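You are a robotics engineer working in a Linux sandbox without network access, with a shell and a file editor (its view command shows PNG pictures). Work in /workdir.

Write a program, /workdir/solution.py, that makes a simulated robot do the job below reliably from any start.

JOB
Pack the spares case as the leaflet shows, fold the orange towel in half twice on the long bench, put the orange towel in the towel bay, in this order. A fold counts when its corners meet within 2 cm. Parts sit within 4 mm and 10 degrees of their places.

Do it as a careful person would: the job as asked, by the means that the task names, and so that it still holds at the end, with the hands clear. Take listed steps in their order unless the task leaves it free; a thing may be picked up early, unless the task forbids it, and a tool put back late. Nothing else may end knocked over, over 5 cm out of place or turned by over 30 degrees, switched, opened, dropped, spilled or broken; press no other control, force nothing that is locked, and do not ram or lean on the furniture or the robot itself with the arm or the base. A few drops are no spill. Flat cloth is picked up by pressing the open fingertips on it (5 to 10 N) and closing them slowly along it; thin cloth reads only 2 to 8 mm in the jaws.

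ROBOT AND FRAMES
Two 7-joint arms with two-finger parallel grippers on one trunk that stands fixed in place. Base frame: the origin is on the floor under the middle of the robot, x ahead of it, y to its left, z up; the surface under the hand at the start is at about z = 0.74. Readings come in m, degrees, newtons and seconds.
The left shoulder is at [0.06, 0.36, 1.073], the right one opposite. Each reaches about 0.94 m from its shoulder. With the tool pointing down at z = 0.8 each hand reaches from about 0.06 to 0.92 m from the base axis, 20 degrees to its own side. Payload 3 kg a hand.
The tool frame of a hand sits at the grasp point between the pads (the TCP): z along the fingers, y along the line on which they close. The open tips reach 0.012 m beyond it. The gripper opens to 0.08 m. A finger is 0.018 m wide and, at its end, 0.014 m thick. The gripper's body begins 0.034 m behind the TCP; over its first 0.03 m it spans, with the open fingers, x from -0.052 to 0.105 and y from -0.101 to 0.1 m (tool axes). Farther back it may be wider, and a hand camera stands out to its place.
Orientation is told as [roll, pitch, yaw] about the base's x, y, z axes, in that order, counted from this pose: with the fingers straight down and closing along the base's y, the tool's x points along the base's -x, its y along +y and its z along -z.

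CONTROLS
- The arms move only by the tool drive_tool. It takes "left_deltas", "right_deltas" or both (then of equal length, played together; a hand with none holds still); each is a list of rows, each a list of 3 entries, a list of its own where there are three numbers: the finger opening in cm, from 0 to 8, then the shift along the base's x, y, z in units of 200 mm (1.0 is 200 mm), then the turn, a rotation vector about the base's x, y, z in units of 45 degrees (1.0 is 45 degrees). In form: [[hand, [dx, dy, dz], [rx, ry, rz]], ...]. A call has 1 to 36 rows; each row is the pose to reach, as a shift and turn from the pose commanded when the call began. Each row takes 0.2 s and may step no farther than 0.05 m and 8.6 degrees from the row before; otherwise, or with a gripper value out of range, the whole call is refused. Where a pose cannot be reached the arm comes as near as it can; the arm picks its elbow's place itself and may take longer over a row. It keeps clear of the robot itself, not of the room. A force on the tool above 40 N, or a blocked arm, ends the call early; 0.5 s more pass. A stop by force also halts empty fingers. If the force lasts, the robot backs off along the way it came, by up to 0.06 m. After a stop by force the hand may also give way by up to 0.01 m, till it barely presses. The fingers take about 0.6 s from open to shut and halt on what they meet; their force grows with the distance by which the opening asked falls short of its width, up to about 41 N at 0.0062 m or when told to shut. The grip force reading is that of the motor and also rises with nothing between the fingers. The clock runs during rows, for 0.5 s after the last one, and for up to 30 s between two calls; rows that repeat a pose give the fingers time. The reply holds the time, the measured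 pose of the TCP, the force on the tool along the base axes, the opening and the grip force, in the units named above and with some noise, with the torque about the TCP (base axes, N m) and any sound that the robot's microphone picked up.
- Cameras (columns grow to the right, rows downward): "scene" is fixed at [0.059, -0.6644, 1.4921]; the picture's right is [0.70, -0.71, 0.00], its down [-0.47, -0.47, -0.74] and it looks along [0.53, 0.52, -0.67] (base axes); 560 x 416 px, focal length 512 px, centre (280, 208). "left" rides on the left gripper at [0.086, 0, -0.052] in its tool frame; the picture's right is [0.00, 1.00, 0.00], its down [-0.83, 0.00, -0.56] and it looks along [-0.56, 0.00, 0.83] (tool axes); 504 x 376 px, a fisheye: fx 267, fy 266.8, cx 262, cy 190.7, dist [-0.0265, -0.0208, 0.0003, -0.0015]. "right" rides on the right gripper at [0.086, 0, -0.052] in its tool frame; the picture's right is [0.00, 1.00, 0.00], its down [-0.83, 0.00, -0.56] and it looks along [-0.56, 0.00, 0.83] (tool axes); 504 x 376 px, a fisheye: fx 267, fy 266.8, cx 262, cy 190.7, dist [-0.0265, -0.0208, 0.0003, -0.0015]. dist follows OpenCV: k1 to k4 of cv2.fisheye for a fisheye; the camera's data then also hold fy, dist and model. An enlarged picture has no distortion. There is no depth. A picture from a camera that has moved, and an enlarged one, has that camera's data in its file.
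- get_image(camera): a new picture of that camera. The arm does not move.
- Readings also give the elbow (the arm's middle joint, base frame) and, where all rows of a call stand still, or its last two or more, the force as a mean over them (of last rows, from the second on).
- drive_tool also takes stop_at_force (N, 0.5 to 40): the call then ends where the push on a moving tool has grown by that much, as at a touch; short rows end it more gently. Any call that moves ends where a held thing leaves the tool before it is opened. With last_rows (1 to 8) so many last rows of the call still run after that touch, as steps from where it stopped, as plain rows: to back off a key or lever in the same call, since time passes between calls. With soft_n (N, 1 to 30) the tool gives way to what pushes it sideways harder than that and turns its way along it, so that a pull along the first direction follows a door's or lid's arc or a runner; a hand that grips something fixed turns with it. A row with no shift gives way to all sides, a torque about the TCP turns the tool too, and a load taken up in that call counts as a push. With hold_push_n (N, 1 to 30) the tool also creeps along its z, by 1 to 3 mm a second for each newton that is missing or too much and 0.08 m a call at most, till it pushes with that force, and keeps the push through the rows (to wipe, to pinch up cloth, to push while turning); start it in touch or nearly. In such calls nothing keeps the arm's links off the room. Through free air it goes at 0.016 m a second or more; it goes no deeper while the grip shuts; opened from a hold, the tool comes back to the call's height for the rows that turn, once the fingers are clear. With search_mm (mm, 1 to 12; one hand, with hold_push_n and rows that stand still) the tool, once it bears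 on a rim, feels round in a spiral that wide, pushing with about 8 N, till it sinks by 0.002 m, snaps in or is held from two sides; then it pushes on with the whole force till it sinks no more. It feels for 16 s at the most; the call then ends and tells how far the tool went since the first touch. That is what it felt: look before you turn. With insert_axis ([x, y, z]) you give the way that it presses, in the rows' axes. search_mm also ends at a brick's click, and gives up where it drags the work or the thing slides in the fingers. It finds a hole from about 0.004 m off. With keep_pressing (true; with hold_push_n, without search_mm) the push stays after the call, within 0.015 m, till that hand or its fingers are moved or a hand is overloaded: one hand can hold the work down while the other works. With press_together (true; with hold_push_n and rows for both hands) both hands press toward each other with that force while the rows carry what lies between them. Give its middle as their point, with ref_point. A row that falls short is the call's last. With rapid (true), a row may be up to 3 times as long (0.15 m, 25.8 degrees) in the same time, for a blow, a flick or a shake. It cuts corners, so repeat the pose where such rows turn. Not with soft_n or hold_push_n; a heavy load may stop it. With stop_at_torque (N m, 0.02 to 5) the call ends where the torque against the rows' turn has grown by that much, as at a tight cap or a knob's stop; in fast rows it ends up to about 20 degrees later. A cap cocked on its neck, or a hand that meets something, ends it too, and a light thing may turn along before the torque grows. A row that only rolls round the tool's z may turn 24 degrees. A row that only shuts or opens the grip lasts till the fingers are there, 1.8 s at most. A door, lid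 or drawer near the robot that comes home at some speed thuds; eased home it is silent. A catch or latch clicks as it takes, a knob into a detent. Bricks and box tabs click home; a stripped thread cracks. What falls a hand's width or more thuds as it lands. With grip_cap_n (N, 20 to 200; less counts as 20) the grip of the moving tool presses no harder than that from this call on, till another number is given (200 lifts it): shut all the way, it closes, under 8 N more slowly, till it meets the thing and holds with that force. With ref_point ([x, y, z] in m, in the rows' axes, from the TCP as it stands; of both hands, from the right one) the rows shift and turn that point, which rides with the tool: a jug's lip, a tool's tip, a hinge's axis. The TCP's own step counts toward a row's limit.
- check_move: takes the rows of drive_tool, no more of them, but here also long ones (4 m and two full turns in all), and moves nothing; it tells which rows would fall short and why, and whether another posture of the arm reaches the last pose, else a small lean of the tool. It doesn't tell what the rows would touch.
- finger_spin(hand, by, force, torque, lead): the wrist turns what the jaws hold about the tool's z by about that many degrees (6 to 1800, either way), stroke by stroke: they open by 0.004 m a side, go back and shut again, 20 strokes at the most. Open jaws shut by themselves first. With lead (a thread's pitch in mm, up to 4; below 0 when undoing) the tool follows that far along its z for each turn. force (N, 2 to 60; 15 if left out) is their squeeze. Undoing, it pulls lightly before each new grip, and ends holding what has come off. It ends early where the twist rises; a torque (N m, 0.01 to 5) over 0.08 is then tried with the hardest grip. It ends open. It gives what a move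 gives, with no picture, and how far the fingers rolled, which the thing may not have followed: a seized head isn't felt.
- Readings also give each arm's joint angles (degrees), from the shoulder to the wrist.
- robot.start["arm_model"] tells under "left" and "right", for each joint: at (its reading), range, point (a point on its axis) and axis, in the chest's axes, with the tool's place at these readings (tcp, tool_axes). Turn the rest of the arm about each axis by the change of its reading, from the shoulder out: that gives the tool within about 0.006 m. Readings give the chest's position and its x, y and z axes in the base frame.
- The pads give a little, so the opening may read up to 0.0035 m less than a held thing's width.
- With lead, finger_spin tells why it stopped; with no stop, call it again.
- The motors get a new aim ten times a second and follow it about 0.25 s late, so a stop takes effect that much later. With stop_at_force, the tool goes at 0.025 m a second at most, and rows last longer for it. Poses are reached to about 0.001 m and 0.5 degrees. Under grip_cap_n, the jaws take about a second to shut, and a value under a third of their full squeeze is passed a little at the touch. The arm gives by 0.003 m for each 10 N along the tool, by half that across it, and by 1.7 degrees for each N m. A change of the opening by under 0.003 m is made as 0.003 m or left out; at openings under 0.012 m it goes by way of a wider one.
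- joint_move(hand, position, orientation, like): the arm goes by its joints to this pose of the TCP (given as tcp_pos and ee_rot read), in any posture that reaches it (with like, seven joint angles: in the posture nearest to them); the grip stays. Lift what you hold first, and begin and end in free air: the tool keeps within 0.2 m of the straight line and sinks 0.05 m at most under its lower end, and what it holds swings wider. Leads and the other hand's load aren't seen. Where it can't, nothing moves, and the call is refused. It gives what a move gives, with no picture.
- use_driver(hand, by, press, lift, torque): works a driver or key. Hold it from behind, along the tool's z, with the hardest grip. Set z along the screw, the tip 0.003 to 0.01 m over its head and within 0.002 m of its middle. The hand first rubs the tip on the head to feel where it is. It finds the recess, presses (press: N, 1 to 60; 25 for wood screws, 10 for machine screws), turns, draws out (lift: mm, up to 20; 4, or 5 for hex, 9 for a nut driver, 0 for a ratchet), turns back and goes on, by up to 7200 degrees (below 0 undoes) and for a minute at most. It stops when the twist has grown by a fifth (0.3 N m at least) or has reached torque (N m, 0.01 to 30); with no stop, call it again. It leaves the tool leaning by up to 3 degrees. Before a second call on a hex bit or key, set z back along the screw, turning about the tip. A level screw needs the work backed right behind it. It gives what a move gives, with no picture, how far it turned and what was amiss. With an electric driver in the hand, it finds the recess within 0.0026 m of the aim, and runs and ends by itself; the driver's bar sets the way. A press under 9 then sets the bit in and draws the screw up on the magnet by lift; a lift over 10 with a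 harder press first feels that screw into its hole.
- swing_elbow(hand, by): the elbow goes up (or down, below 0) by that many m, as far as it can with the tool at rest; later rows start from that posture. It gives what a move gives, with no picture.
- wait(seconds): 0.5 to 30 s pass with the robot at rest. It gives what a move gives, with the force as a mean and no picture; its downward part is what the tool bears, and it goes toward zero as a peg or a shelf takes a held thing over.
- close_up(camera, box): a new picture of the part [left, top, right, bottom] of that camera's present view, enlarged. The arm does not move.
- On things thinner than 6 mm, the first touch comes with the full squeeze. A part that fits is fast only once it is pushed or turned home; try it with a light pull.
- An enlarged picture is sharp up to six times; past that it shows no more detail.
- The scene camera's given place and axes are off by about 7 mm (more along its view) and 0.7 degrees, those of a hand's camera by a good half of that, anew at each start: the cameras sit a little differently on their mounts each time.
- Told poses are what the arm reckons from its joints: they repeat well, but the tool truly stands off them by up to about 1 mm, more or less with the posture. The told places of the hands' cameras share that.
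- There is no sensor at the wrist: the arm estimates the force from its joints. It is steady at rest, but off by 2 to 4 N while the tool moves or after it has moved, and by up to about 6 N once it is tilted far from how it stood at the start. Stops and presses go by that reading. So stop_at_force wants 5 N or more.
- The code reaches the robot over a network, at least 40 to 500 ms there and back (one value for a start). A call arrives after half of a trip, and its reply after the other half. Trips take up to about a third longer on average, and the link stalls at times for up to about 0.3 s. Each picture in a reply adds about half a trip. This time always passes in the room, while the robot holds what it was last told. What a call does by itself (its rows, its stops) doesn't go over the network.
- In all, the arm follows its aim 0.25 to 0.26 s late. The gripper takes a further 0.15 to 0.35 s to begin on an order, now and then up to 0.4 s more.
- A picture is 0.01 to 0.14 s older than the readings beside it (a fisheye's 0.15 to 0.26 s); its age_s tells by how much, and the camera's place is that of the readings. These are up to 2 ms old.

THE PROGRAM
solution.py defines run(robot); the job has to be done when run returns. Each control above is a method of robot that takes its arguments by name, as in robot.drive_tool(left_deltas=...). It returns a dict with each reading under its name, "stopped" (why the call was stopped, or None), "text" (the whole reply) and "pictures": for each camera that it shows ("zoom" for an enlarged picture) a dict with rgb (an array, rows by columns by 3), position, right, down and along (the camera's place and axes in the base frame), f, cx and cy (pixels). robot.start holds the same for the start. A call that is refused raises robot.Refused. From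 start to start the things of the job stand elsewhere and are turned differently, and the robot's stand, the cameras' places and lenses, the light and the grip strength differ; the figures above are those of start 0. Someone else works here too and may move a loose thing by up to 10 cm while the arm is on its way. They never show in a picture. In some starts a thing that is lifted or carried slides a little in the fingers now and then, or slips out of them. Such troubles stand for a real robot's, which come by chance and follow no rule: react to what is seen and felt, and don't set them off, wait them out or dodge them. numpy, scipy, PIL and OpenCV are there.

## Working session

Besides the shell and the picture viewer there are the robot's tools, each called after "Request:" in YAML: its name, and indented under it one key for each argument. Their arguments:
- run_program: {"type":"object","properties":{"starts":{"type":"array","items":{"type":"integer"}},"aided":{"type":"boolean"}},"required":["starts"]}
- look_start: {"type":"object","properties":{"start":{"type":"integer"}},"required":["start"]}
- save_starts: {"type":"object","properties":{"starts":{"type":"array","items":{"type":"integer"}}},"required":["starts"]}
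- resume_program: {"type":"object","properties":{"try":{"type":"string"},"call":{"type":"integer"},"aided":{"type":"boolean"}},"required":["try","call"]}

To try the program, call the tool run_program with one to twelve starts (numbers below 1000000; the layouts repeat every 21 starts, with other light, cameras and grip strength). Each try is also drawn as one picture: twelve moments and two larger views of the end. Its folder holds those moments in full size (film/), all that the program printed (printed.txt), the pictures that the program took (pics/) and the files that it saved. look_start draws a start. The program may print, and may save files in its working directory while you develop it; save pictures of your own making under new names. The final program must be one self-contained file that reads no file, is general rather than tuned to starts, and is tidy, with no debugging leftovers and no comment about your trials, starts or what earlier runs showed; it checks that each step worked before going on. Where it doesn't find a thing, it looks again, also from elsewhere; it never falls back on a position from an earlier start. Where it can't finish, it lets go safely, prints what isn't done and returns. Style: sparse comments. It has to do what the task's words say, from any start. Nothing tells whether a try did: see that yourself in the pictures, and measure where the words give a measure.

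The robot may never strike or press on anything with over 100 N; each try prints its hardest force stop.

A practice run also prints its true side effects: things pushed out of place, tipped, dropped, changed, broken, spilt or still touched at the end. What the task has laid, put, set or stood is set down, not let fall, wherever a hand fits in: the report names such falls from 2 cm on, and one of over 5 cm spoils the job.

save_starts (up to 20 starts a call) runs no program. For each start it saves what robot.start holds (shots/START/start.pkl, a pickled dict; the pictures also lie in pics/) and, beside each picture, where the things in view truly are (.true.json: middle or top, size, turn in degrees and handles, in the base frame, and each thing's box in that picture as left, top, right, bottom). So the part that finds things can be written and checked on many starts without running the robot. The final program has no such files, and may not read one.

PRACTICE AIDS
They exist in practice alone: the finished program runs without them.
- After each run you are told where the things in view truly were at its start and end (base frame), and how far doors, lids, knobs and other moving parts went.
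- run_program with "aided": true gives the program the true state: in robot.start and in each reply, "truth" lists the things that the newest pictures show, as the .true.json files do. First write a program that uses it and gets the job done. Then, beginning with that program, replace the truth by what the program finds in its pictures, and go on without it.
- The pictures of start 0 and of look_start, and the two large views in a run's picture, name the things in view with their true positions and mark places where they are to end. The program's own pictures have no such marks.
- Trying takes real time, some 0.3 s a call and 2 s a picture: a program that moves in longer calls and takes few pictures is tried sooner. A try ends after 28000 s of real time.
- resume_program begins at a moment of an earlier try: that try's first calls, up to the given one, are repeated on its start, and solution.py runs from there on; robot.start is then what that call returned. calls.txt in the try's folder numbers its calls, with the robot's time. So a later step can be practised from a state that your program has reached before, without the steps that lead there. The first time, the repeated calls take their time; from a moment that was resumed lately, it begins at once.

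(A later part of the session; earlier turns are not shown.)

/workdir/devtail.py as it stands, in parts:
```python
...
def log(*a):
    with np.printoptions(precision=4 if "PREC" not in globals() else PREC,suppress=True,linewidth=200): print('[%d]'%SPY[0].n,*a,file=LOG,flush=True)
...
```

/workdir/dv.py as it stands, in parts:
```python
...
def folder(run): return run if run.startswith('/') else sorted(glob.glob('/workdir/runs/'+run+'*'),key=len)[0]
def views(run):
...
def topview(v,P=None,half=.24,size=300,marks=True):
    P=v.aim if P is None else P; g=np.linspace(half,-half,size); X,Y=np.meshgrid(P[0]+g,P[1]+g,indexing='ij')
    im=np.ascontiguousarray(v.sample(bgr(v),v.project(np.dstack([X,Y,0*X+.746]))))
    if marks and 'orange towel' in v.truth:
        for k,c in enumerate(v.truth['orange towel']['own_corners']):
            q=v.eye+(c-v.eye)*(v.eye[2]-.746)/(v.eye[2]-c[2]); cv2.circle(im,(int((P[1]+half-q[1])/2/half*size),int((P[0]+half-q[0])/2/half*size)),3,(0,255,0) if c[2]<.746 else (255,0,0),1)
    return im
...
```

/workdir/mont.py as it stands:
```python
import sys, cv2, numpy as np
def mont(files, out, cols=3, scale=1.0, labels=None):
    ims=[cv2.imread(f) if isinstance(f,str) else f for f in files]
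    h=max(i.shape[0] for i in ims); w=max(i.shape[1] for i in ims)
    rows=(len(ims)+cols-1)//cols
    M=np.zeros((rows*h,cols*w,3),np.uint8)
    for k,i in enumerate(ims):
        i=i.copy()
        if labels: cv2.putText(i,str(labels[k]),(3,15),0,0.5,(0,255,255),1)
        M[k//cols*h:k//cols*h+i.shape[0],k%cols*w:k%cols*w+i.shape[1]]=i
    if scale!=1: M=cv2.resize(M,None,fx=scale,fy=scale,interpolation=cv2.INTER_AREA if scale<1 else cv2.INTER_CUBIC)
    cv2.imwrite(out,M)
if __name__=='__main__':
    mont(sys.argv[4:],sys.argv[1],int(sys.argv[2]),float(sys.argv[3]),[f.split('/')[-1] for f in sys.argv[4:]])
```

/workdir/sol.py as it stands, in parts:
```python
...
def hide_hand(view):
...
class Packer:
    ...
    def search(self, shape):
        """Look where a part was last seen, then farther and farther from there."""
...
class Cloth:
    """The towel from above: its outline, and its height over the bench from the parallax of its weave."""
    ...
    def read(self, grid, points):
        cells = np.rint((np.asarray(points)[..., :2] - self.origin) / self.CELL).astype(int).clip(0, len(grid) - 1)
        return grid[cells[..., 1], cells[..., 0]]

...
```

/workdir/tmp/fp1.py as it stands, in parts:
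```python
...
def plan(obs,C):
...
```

View /workdir/tmp/o.png

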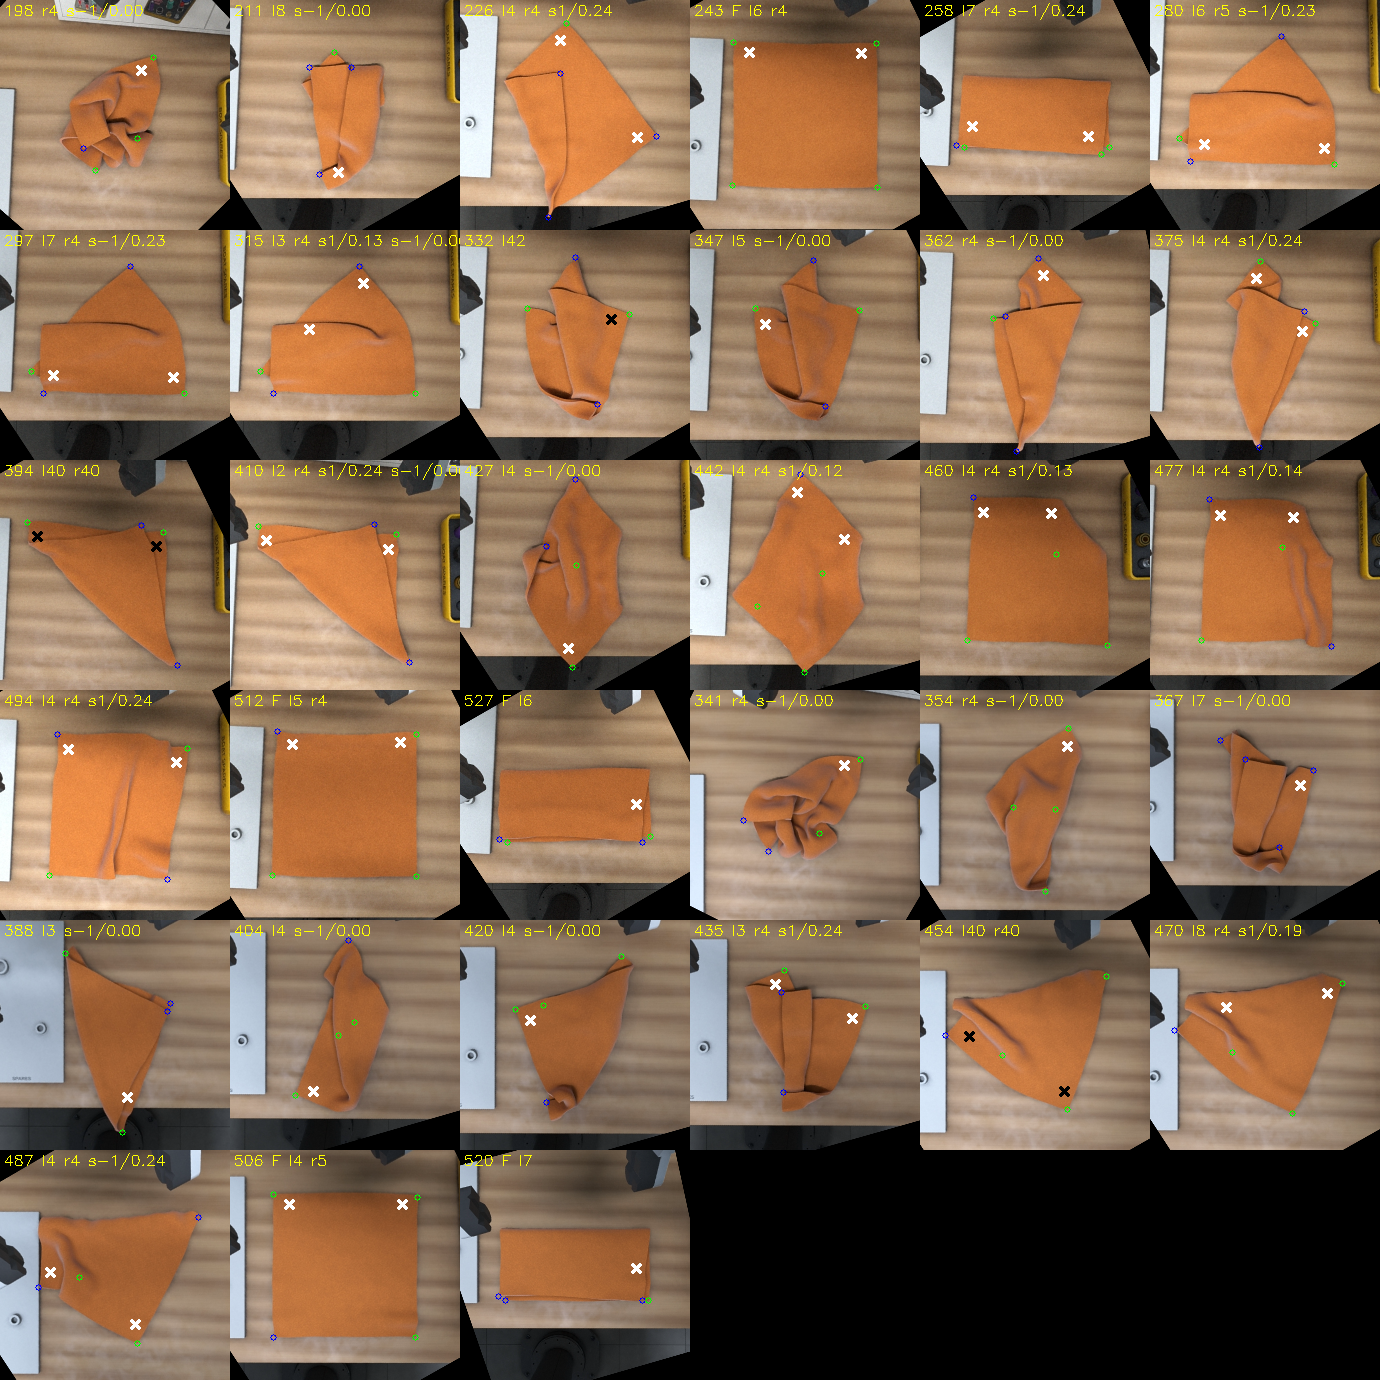

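```bash
cd /workdir; cat > tmp/st.py <<'EOF'
import re,glob,sys,numpy as np
for f in sorted(sum([glob.glob('/workdir/runs/%s_*/log.txt'%r) for r in sys.argv[1:]],[])):
    L=open(f).read().split('\n'); name=f.split('/')[-2].replace('_start','/'); sense=''
    for i,l in enumerate(L):
        if 'lay to' in l: sense=l.split('sense ')[1][:2]
        if 'plan cost' in l: plan=re.search(r'cost (\S+) way (\S+) end (\S+)',l).groups(); flat=[x for x in L[i-1:i] if 'LOOK 1' in x]; k=i
        if 'STRIP' in l and 'TRUE' in l and not any('STRIP' in x for x in L[k:i]):
            lift=[x for x in L[k:i] if ' lift True' in x][0]; g=[round(q[2]*1000,1) for q in eval(lift[lift.index('[('):])]
            T=eval(re.search(r'TRUE (\[\[.*?\]\])',l).group(1)); M=eval(re.search(r'moved (\[\[.*?\]\])',l).group(1))
            if int(plan[2])<0: T=T[::-1]; M=M[::-1]
            arc=[x for x in L[k:i] if 'ARC' in x]
            print(name,l.split()[0],'s',sense,'c',*plan,'g',g,'L',T[0],'R',T[1],'mv',M[0],M[1],flat[0][flat[0].index('TRUE d')+7:] if flat else '',arc[0].split('pitch')[1] if arc else '')
EOF
python3 tmp/st.py 103 105
```

```text
103/11 [286] s 1  c 0.92 179 89 g [6.2, 4.8] L [6, -2] R [18, 10] mv [-1, 4] [-1, -11] [275 276 277 279 391 392] z [4 3 3 3]  0 roll 33
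103/11 [377] s 1  c 0.93 180 90 g [5.0, 4.8] L [13, -4] R [14, 12] mv [-3, 2] [-2, -11] [271 272 277 278 385 392] z [3 4 3 3]  0 roll 33
103/16 [364] s 1  c 0.87 180 90 g [4.2, 3.7] L [10, -6] R [14, 0] mv [2, -8] [3, -1] [275 276 278 279 392 392] z [3 8 3 3]  0 roll 33
103/18 [379] s 1  c 0.83 1 90 g [4.6, 6.5] L [10, -9] R [15, -1] mv [2, -11] [0, -4] [273 275 276 277 387 391] z [3 3 3 6]  -22 roll 33
103/2 [310] s 1  c 0.83 11 104 g [4.4, 4.4] L [11, -9] R [13, 11] mv [0, -1] [-4, -12] [267 273 276 278 383 391] z [5 4 3 3]  -22 roll 33
103/5 [316] s 1  c 0.83 0 92 g [4.3, 4.3] L [15, -5] R [15, 8] mv [-1, 1] [-2, -10] [266 272 274 275 380 388] z [14  5  3  8]  -22 roll 33
103/5 [403] s 1  c 0.87 180 89 g [4.0, 5.0] L [5, 5] R [19, 5] mv [0, -5] [0, -3] [274 276 276 278 390 391] z [8 3 3 5]  0 roll 33
103/6 [341] s 1  c 0.83 0 89 g [7.5, 4.8] L [6, 6] R [14, 7] mv [6, -12] [-2, -6] [270 271 278 278 387 388] z [7 3 3 6]  -22 roll 33
103/6 [425] s -1 c 0.83 179 90 g [4.8, 4.8] L [6, -12] R [10, 3] mv [2, -4] [-4, -6] [270 274 276 277 383 392] z [8 4 5 3]  0 roll 33
103/7 [357] s 1  c 0.83 3 94 g [4.8, 4.4] L [4, -7] R [8, 4] mv [3, -3] [-5, -7] [265 269 271 274 381 382] z [3 6 3 5]  0 roll 33
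105/21 [307] s -1 c 0.96 -1 -91 g [5.9, 4.3] L [18, 24] R [17, -8] mv [-6, -13] [-8, -2] [275 276 276 277 390 391] z [3 3 5 3]  -22 roll 33
105/21 [345] s 1  c 0.91 -1 -90 g [4.3, 4.3] L [13, 9] R [9, -13] mv [-3, -7] [0, -3] [275 276 277 278 387 395] z [5 3 3 4]  -22 roll 25
105/21 [424] s 1  c 0.84 0 93 g [4.7, 4.3] L [9, -8] R [15, 9] mv [1, -1] [-2, -6] [265 274 277 278 383 391] z [3 3 3 3]  -22 roll 33
105/21 [491] s 1  c 0.89 -2 91 g [4.3, 4.7] L [10, -2] R [17, 5] mv [1, 6] [-1, -6] [259 272 279 279 383 388] z [3 3 3 4]  -11 roll 25
105/21 [618] s 1  c 0.92 -1 -91 g [4.7, 4.7] L [16, 8] R [11, -18] mv [-5, -5] [-1, 4] [265 270 275 279 383 387] z [4 3 4 4]  -11 roll 25
105/22 [524] s -1 c 0.87 179 90 g [4.5, 4.8] L [9, -9] R [12, -1] mv [2, -3] [-1, -3] [270 271 274 276 385 387] z [3 3 6 3]  0 roll 33
105/22 [659] s -1 c 0.83 179 90 g [4.5, 4.5] L [5, -7] R [6, -1] mv [7, -7] [0, 2] [261 265 274 275 380 381] z [3 3 6 3]  0 roll 33
105/24 [569] s -1 c 0.87 -1 90 g [4.4, 4.3] L [11, -4] R [12, 13] mv [-2, -4] [-1, -8] [272 274 274 278 387 390] z [9 3 3 6]  0 roll 33
105/24 [659] s 1  c 0.87 -1 89 g [6.5, 4.2] L [9, -10] R [12, 0] mv [2, -6] [-3, -7] [273 275 276 276 388 390] z [3 3 8 3]  0 roll 33
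105/25 [426] s 1  c 1.03 -4 85 g [5.1, 4.6] L [9, -12] R [13, 5] mv [0, -1] [-7, -7] [269 273 275 276 384 389] z [4 3 3 3]  0 roll 33
105/25 [565] s 1  c 1.05 0 90 g [4.8, 4.6] L [10, -15] R [11, 3] mv [0, 0] [-3, -4] [274 274 277 279 388 392] z [4 3 3 3]  0 roll 33
105/29 [262] s 1  c 0.87 180 89 g [6.2, 3.7] L [9, -5] R [15, 14] mv [0, -7] [0, -11] [274 276 276 279 389 392] z [4 3 3 3]  0 roll 33
105/29 [531] s 1  c 0.87 179 89 g [4.6, 3.9] L [11, -6] R [20, 10] mv [-3, 4] [-3, -9] [266 273 275 277 384 388] z [3 4 3 6]  0 roll 33
105/29 [620] s 1  c 0.87 179 89 g [4.1, 3.0] L [8, -16] R [12, -13] mv [0, -1] [1, -5] [268 274 275 278 387 388] z [3 4 3 5]  0 roll 33
105/30 [376] s 1  c 0.87 -180 89 g [2.9, 4.1] L [12, -14] R [13, 6] mv [-1, -3] [1, -5] [273 276 276 277 387 392] z [3 4 3 5]  0 roll 33
105/30 [534] s -1 c 0.83 179 90 g [4.1, 2.9] L [7, -11] R [8, -5] mv [2, -3] [-8, -7] [264 268 275 278 382 385] z [3 7 3 7]  0 roll 33
105/31 [394] s 1  c 0.87 180 90 g [4.4, 3.2] L [3, -5] R [11, 5] mv [0, -7] [0, -8] [275 278 278 278 392 392] z [3 3 4 7]  0 roll 33
105/33 [315] s -1 c 0.87 1 90 g [6.1, 5.4] L [16, -4] R [23, 25] mv [-2, -3] [-2, -10] [267 275 276 277 383 391] z [3 3 3 3]  -11 roll 33
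105/33 [369] s 1  c 0.88 0 -90 g [4.3, 4.7] L [13, 7] R [7, -11] mv [-4, -5] [1, -3] [274 276 277 278 390 391] z [6 4 4 3]  -22 roll 25
105/33 [450] s 1  c 0.84 0 91 g [4.7, 4.7] L [10, -8] R [16, 12] mv [0, 0] [-1, -4] [270 275 275 279 388 390] z [3 4 3 3]  -22 roll 33
105/33 [676] s 1  c 0.83 3 94 g [4.7, 4.3] L [13, -9] R [13, 2] mv [1, -1] [-1, -3] [273 274 276 278 386 392] z [3 3 3 5]  -22 roll 33
105/34 [293] s 1  c 0.87 -180 90 g [4.4, 5.2] L [7, -7] R [16, 21] mv [1, -9] [0, -8] [276 276 276 277 390 392] z [6 3 3 3]  0 roll 33
105/35 [558] s -1 c 1.09 -3 -94 g [5.5, 6.1] L [15, -9] R [1, -55] mv [-3, -12] [-5, 8] [263 270 275 277 383 385] z [6 3 3 3]  -22 roll 25
105/35 [612] s -1 c 1.05 0 -90 g [4.6, 4.3] L [12, 11] R [9, -2] mv [0, -8] [1, -9] [271 274 275 276 385 390] z [3 6 3 3]  -22 roll 25
```

```bash
cd /workdir; python3 tmp/seq.py 105_start24:330:660 105_start35:219:560
```

```text
(no output)
```

View /workdir/tmp/o.png

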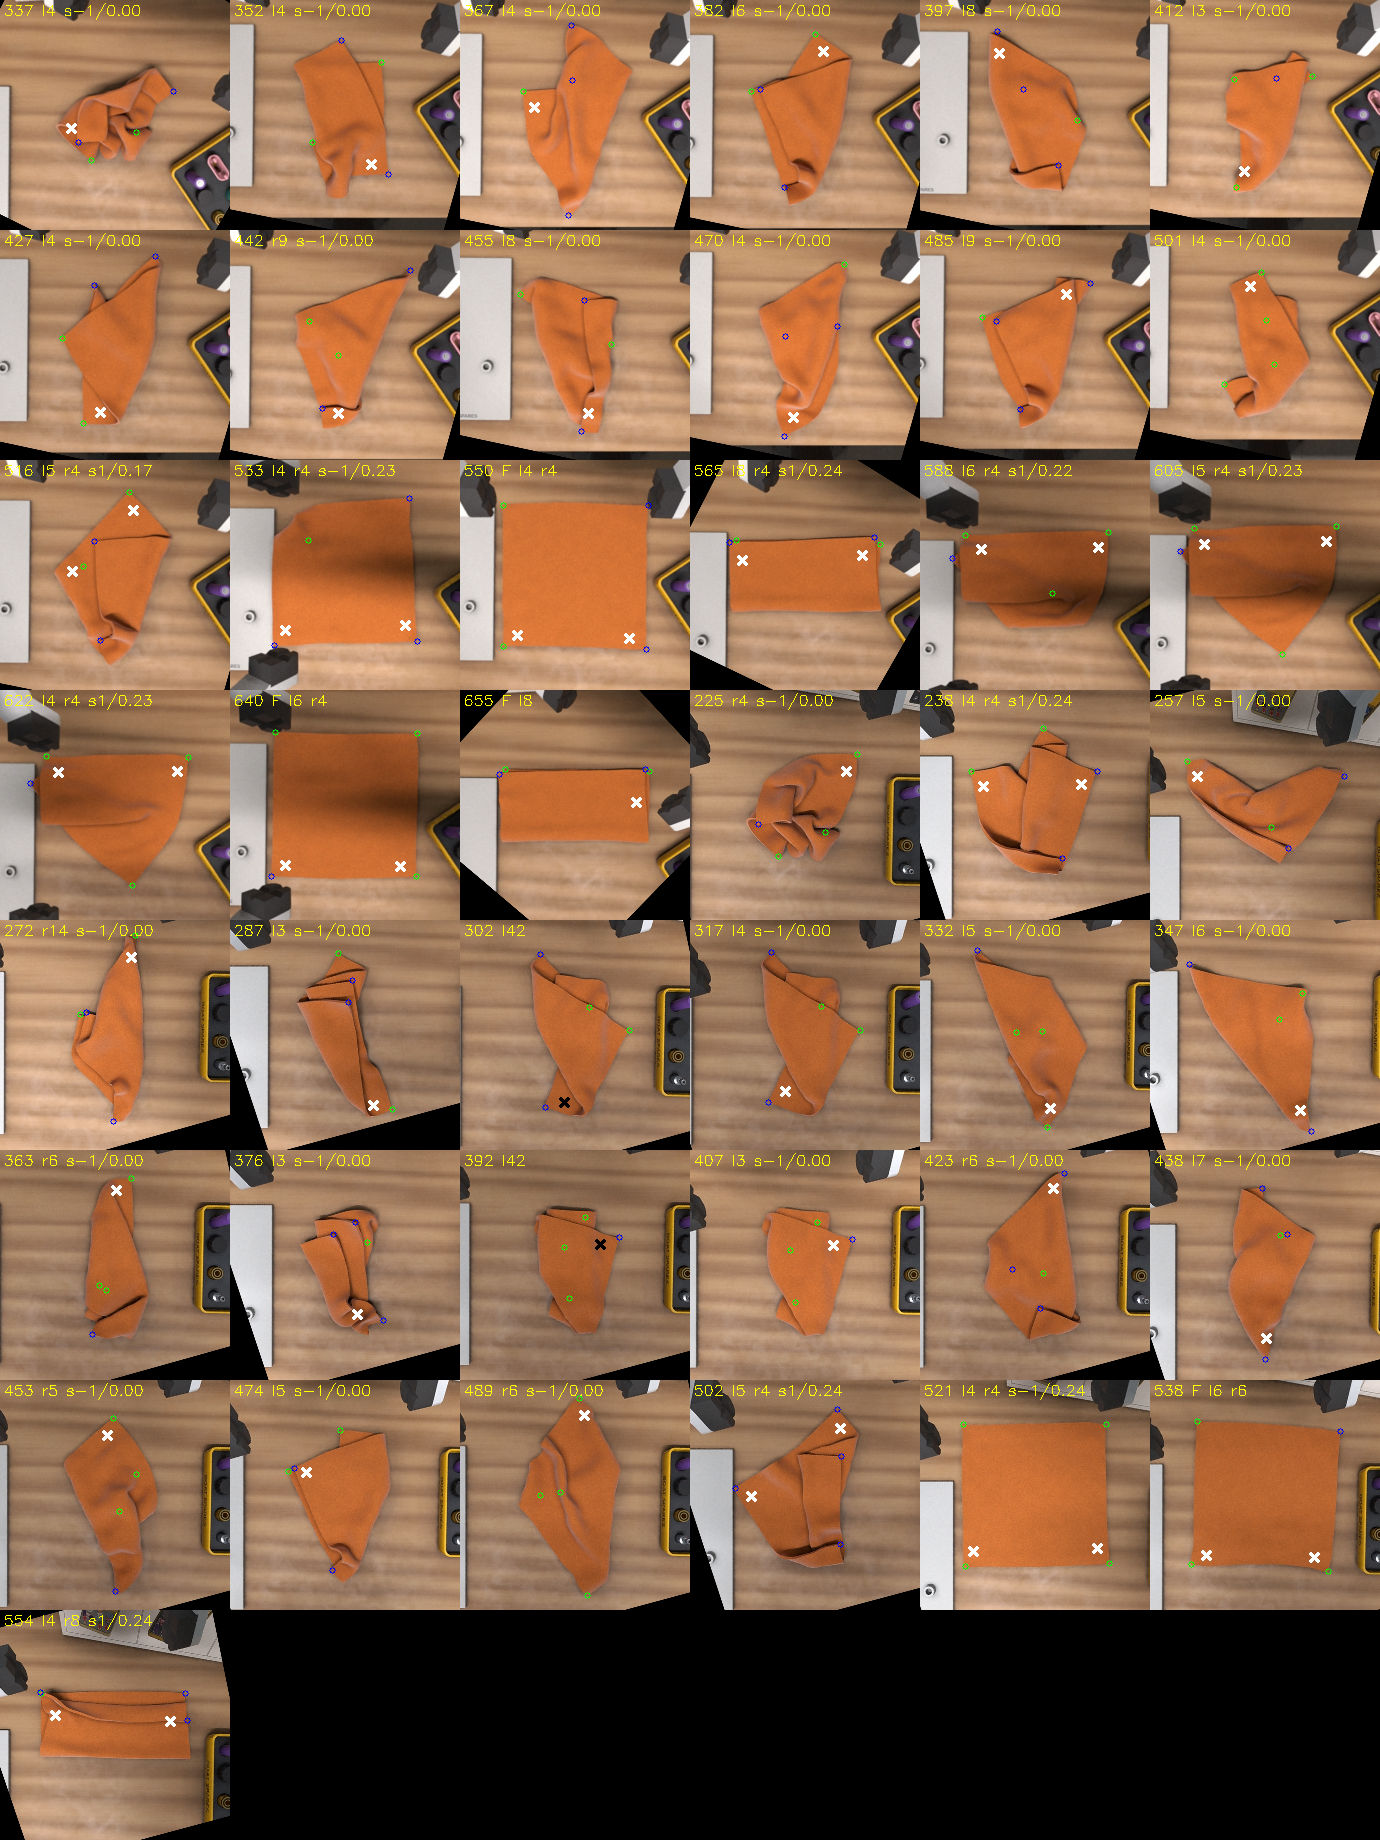

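```bash
cd /workdir; mkdir -p tmp/cl; cat > tmp/mkcl.py <<'EOF'
import sys,re; sys.path.insert(0,'/workdir')
from dv import *
cv2.setNumThreads(1)
for run in sys.argv[1:]:
    V=[v for v in views(run) if v.by=='look']; L=open(folder(run)+'/log.txt').read().split('\n'); out=[]
    idx=[i for i,l in enumerate(L) if ' LOOK ' in l]
    for i,j in zip(idx,idx[1:]+[len(L)]):
        if 'LOOK 1' not in L[i]: continue
        n=int(L[i][1:L[i].index(']')]); vs=[v for v in V if v.n<=n][-3:]
        for v in vs: sol.hide_hand(v)
        c=sol.Cloth(vs,vs[0].aim,.0042); pic=topview(vs[2],c.centre,.22,230)
        c.views=None; c.xy=None; c.height=np.float32(c.height)
        out.append(dict(run=run,n=n,c=c,T=vs[2].truth,pic=pic,log=L[i:j]))
    pickle.dump(out,open('tmp/cl/%s.pkl'%run,'wb'))
EOF
(OMP_NUM_THREADS=1 python3 tmp/mkcl.py 105_start21 105_start22 105_start24 105_start25 105_start29 & OMP_NUM_THREADS=1 python3 tmp/mkcl.py 105_start30 105_start31 105_start33 105_start35 103_start18 103_start17; wait); cat exp_t30.py
```

```text
LIMIT=750
_get=Spy.__getattr__
def _limited(s,name):
    if s.__dict__.get('time',0)>LIMIT: raise SystemExit('dev limit')
    return _get(s,name)
Spy.__getattr__=_limited
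def run(robot):
    robot=spy(robot)
    try:
        rig=Rig(robot); calibrate(rig); site=look_round(rig,find_site); packer=Packer(rig,site); packer.survey()
        log('stowed',fold_and_stow(rig,site,packer))
    finally: log('END towel',_tc(),'t',robot.time,'real',time.time()-T0)
```

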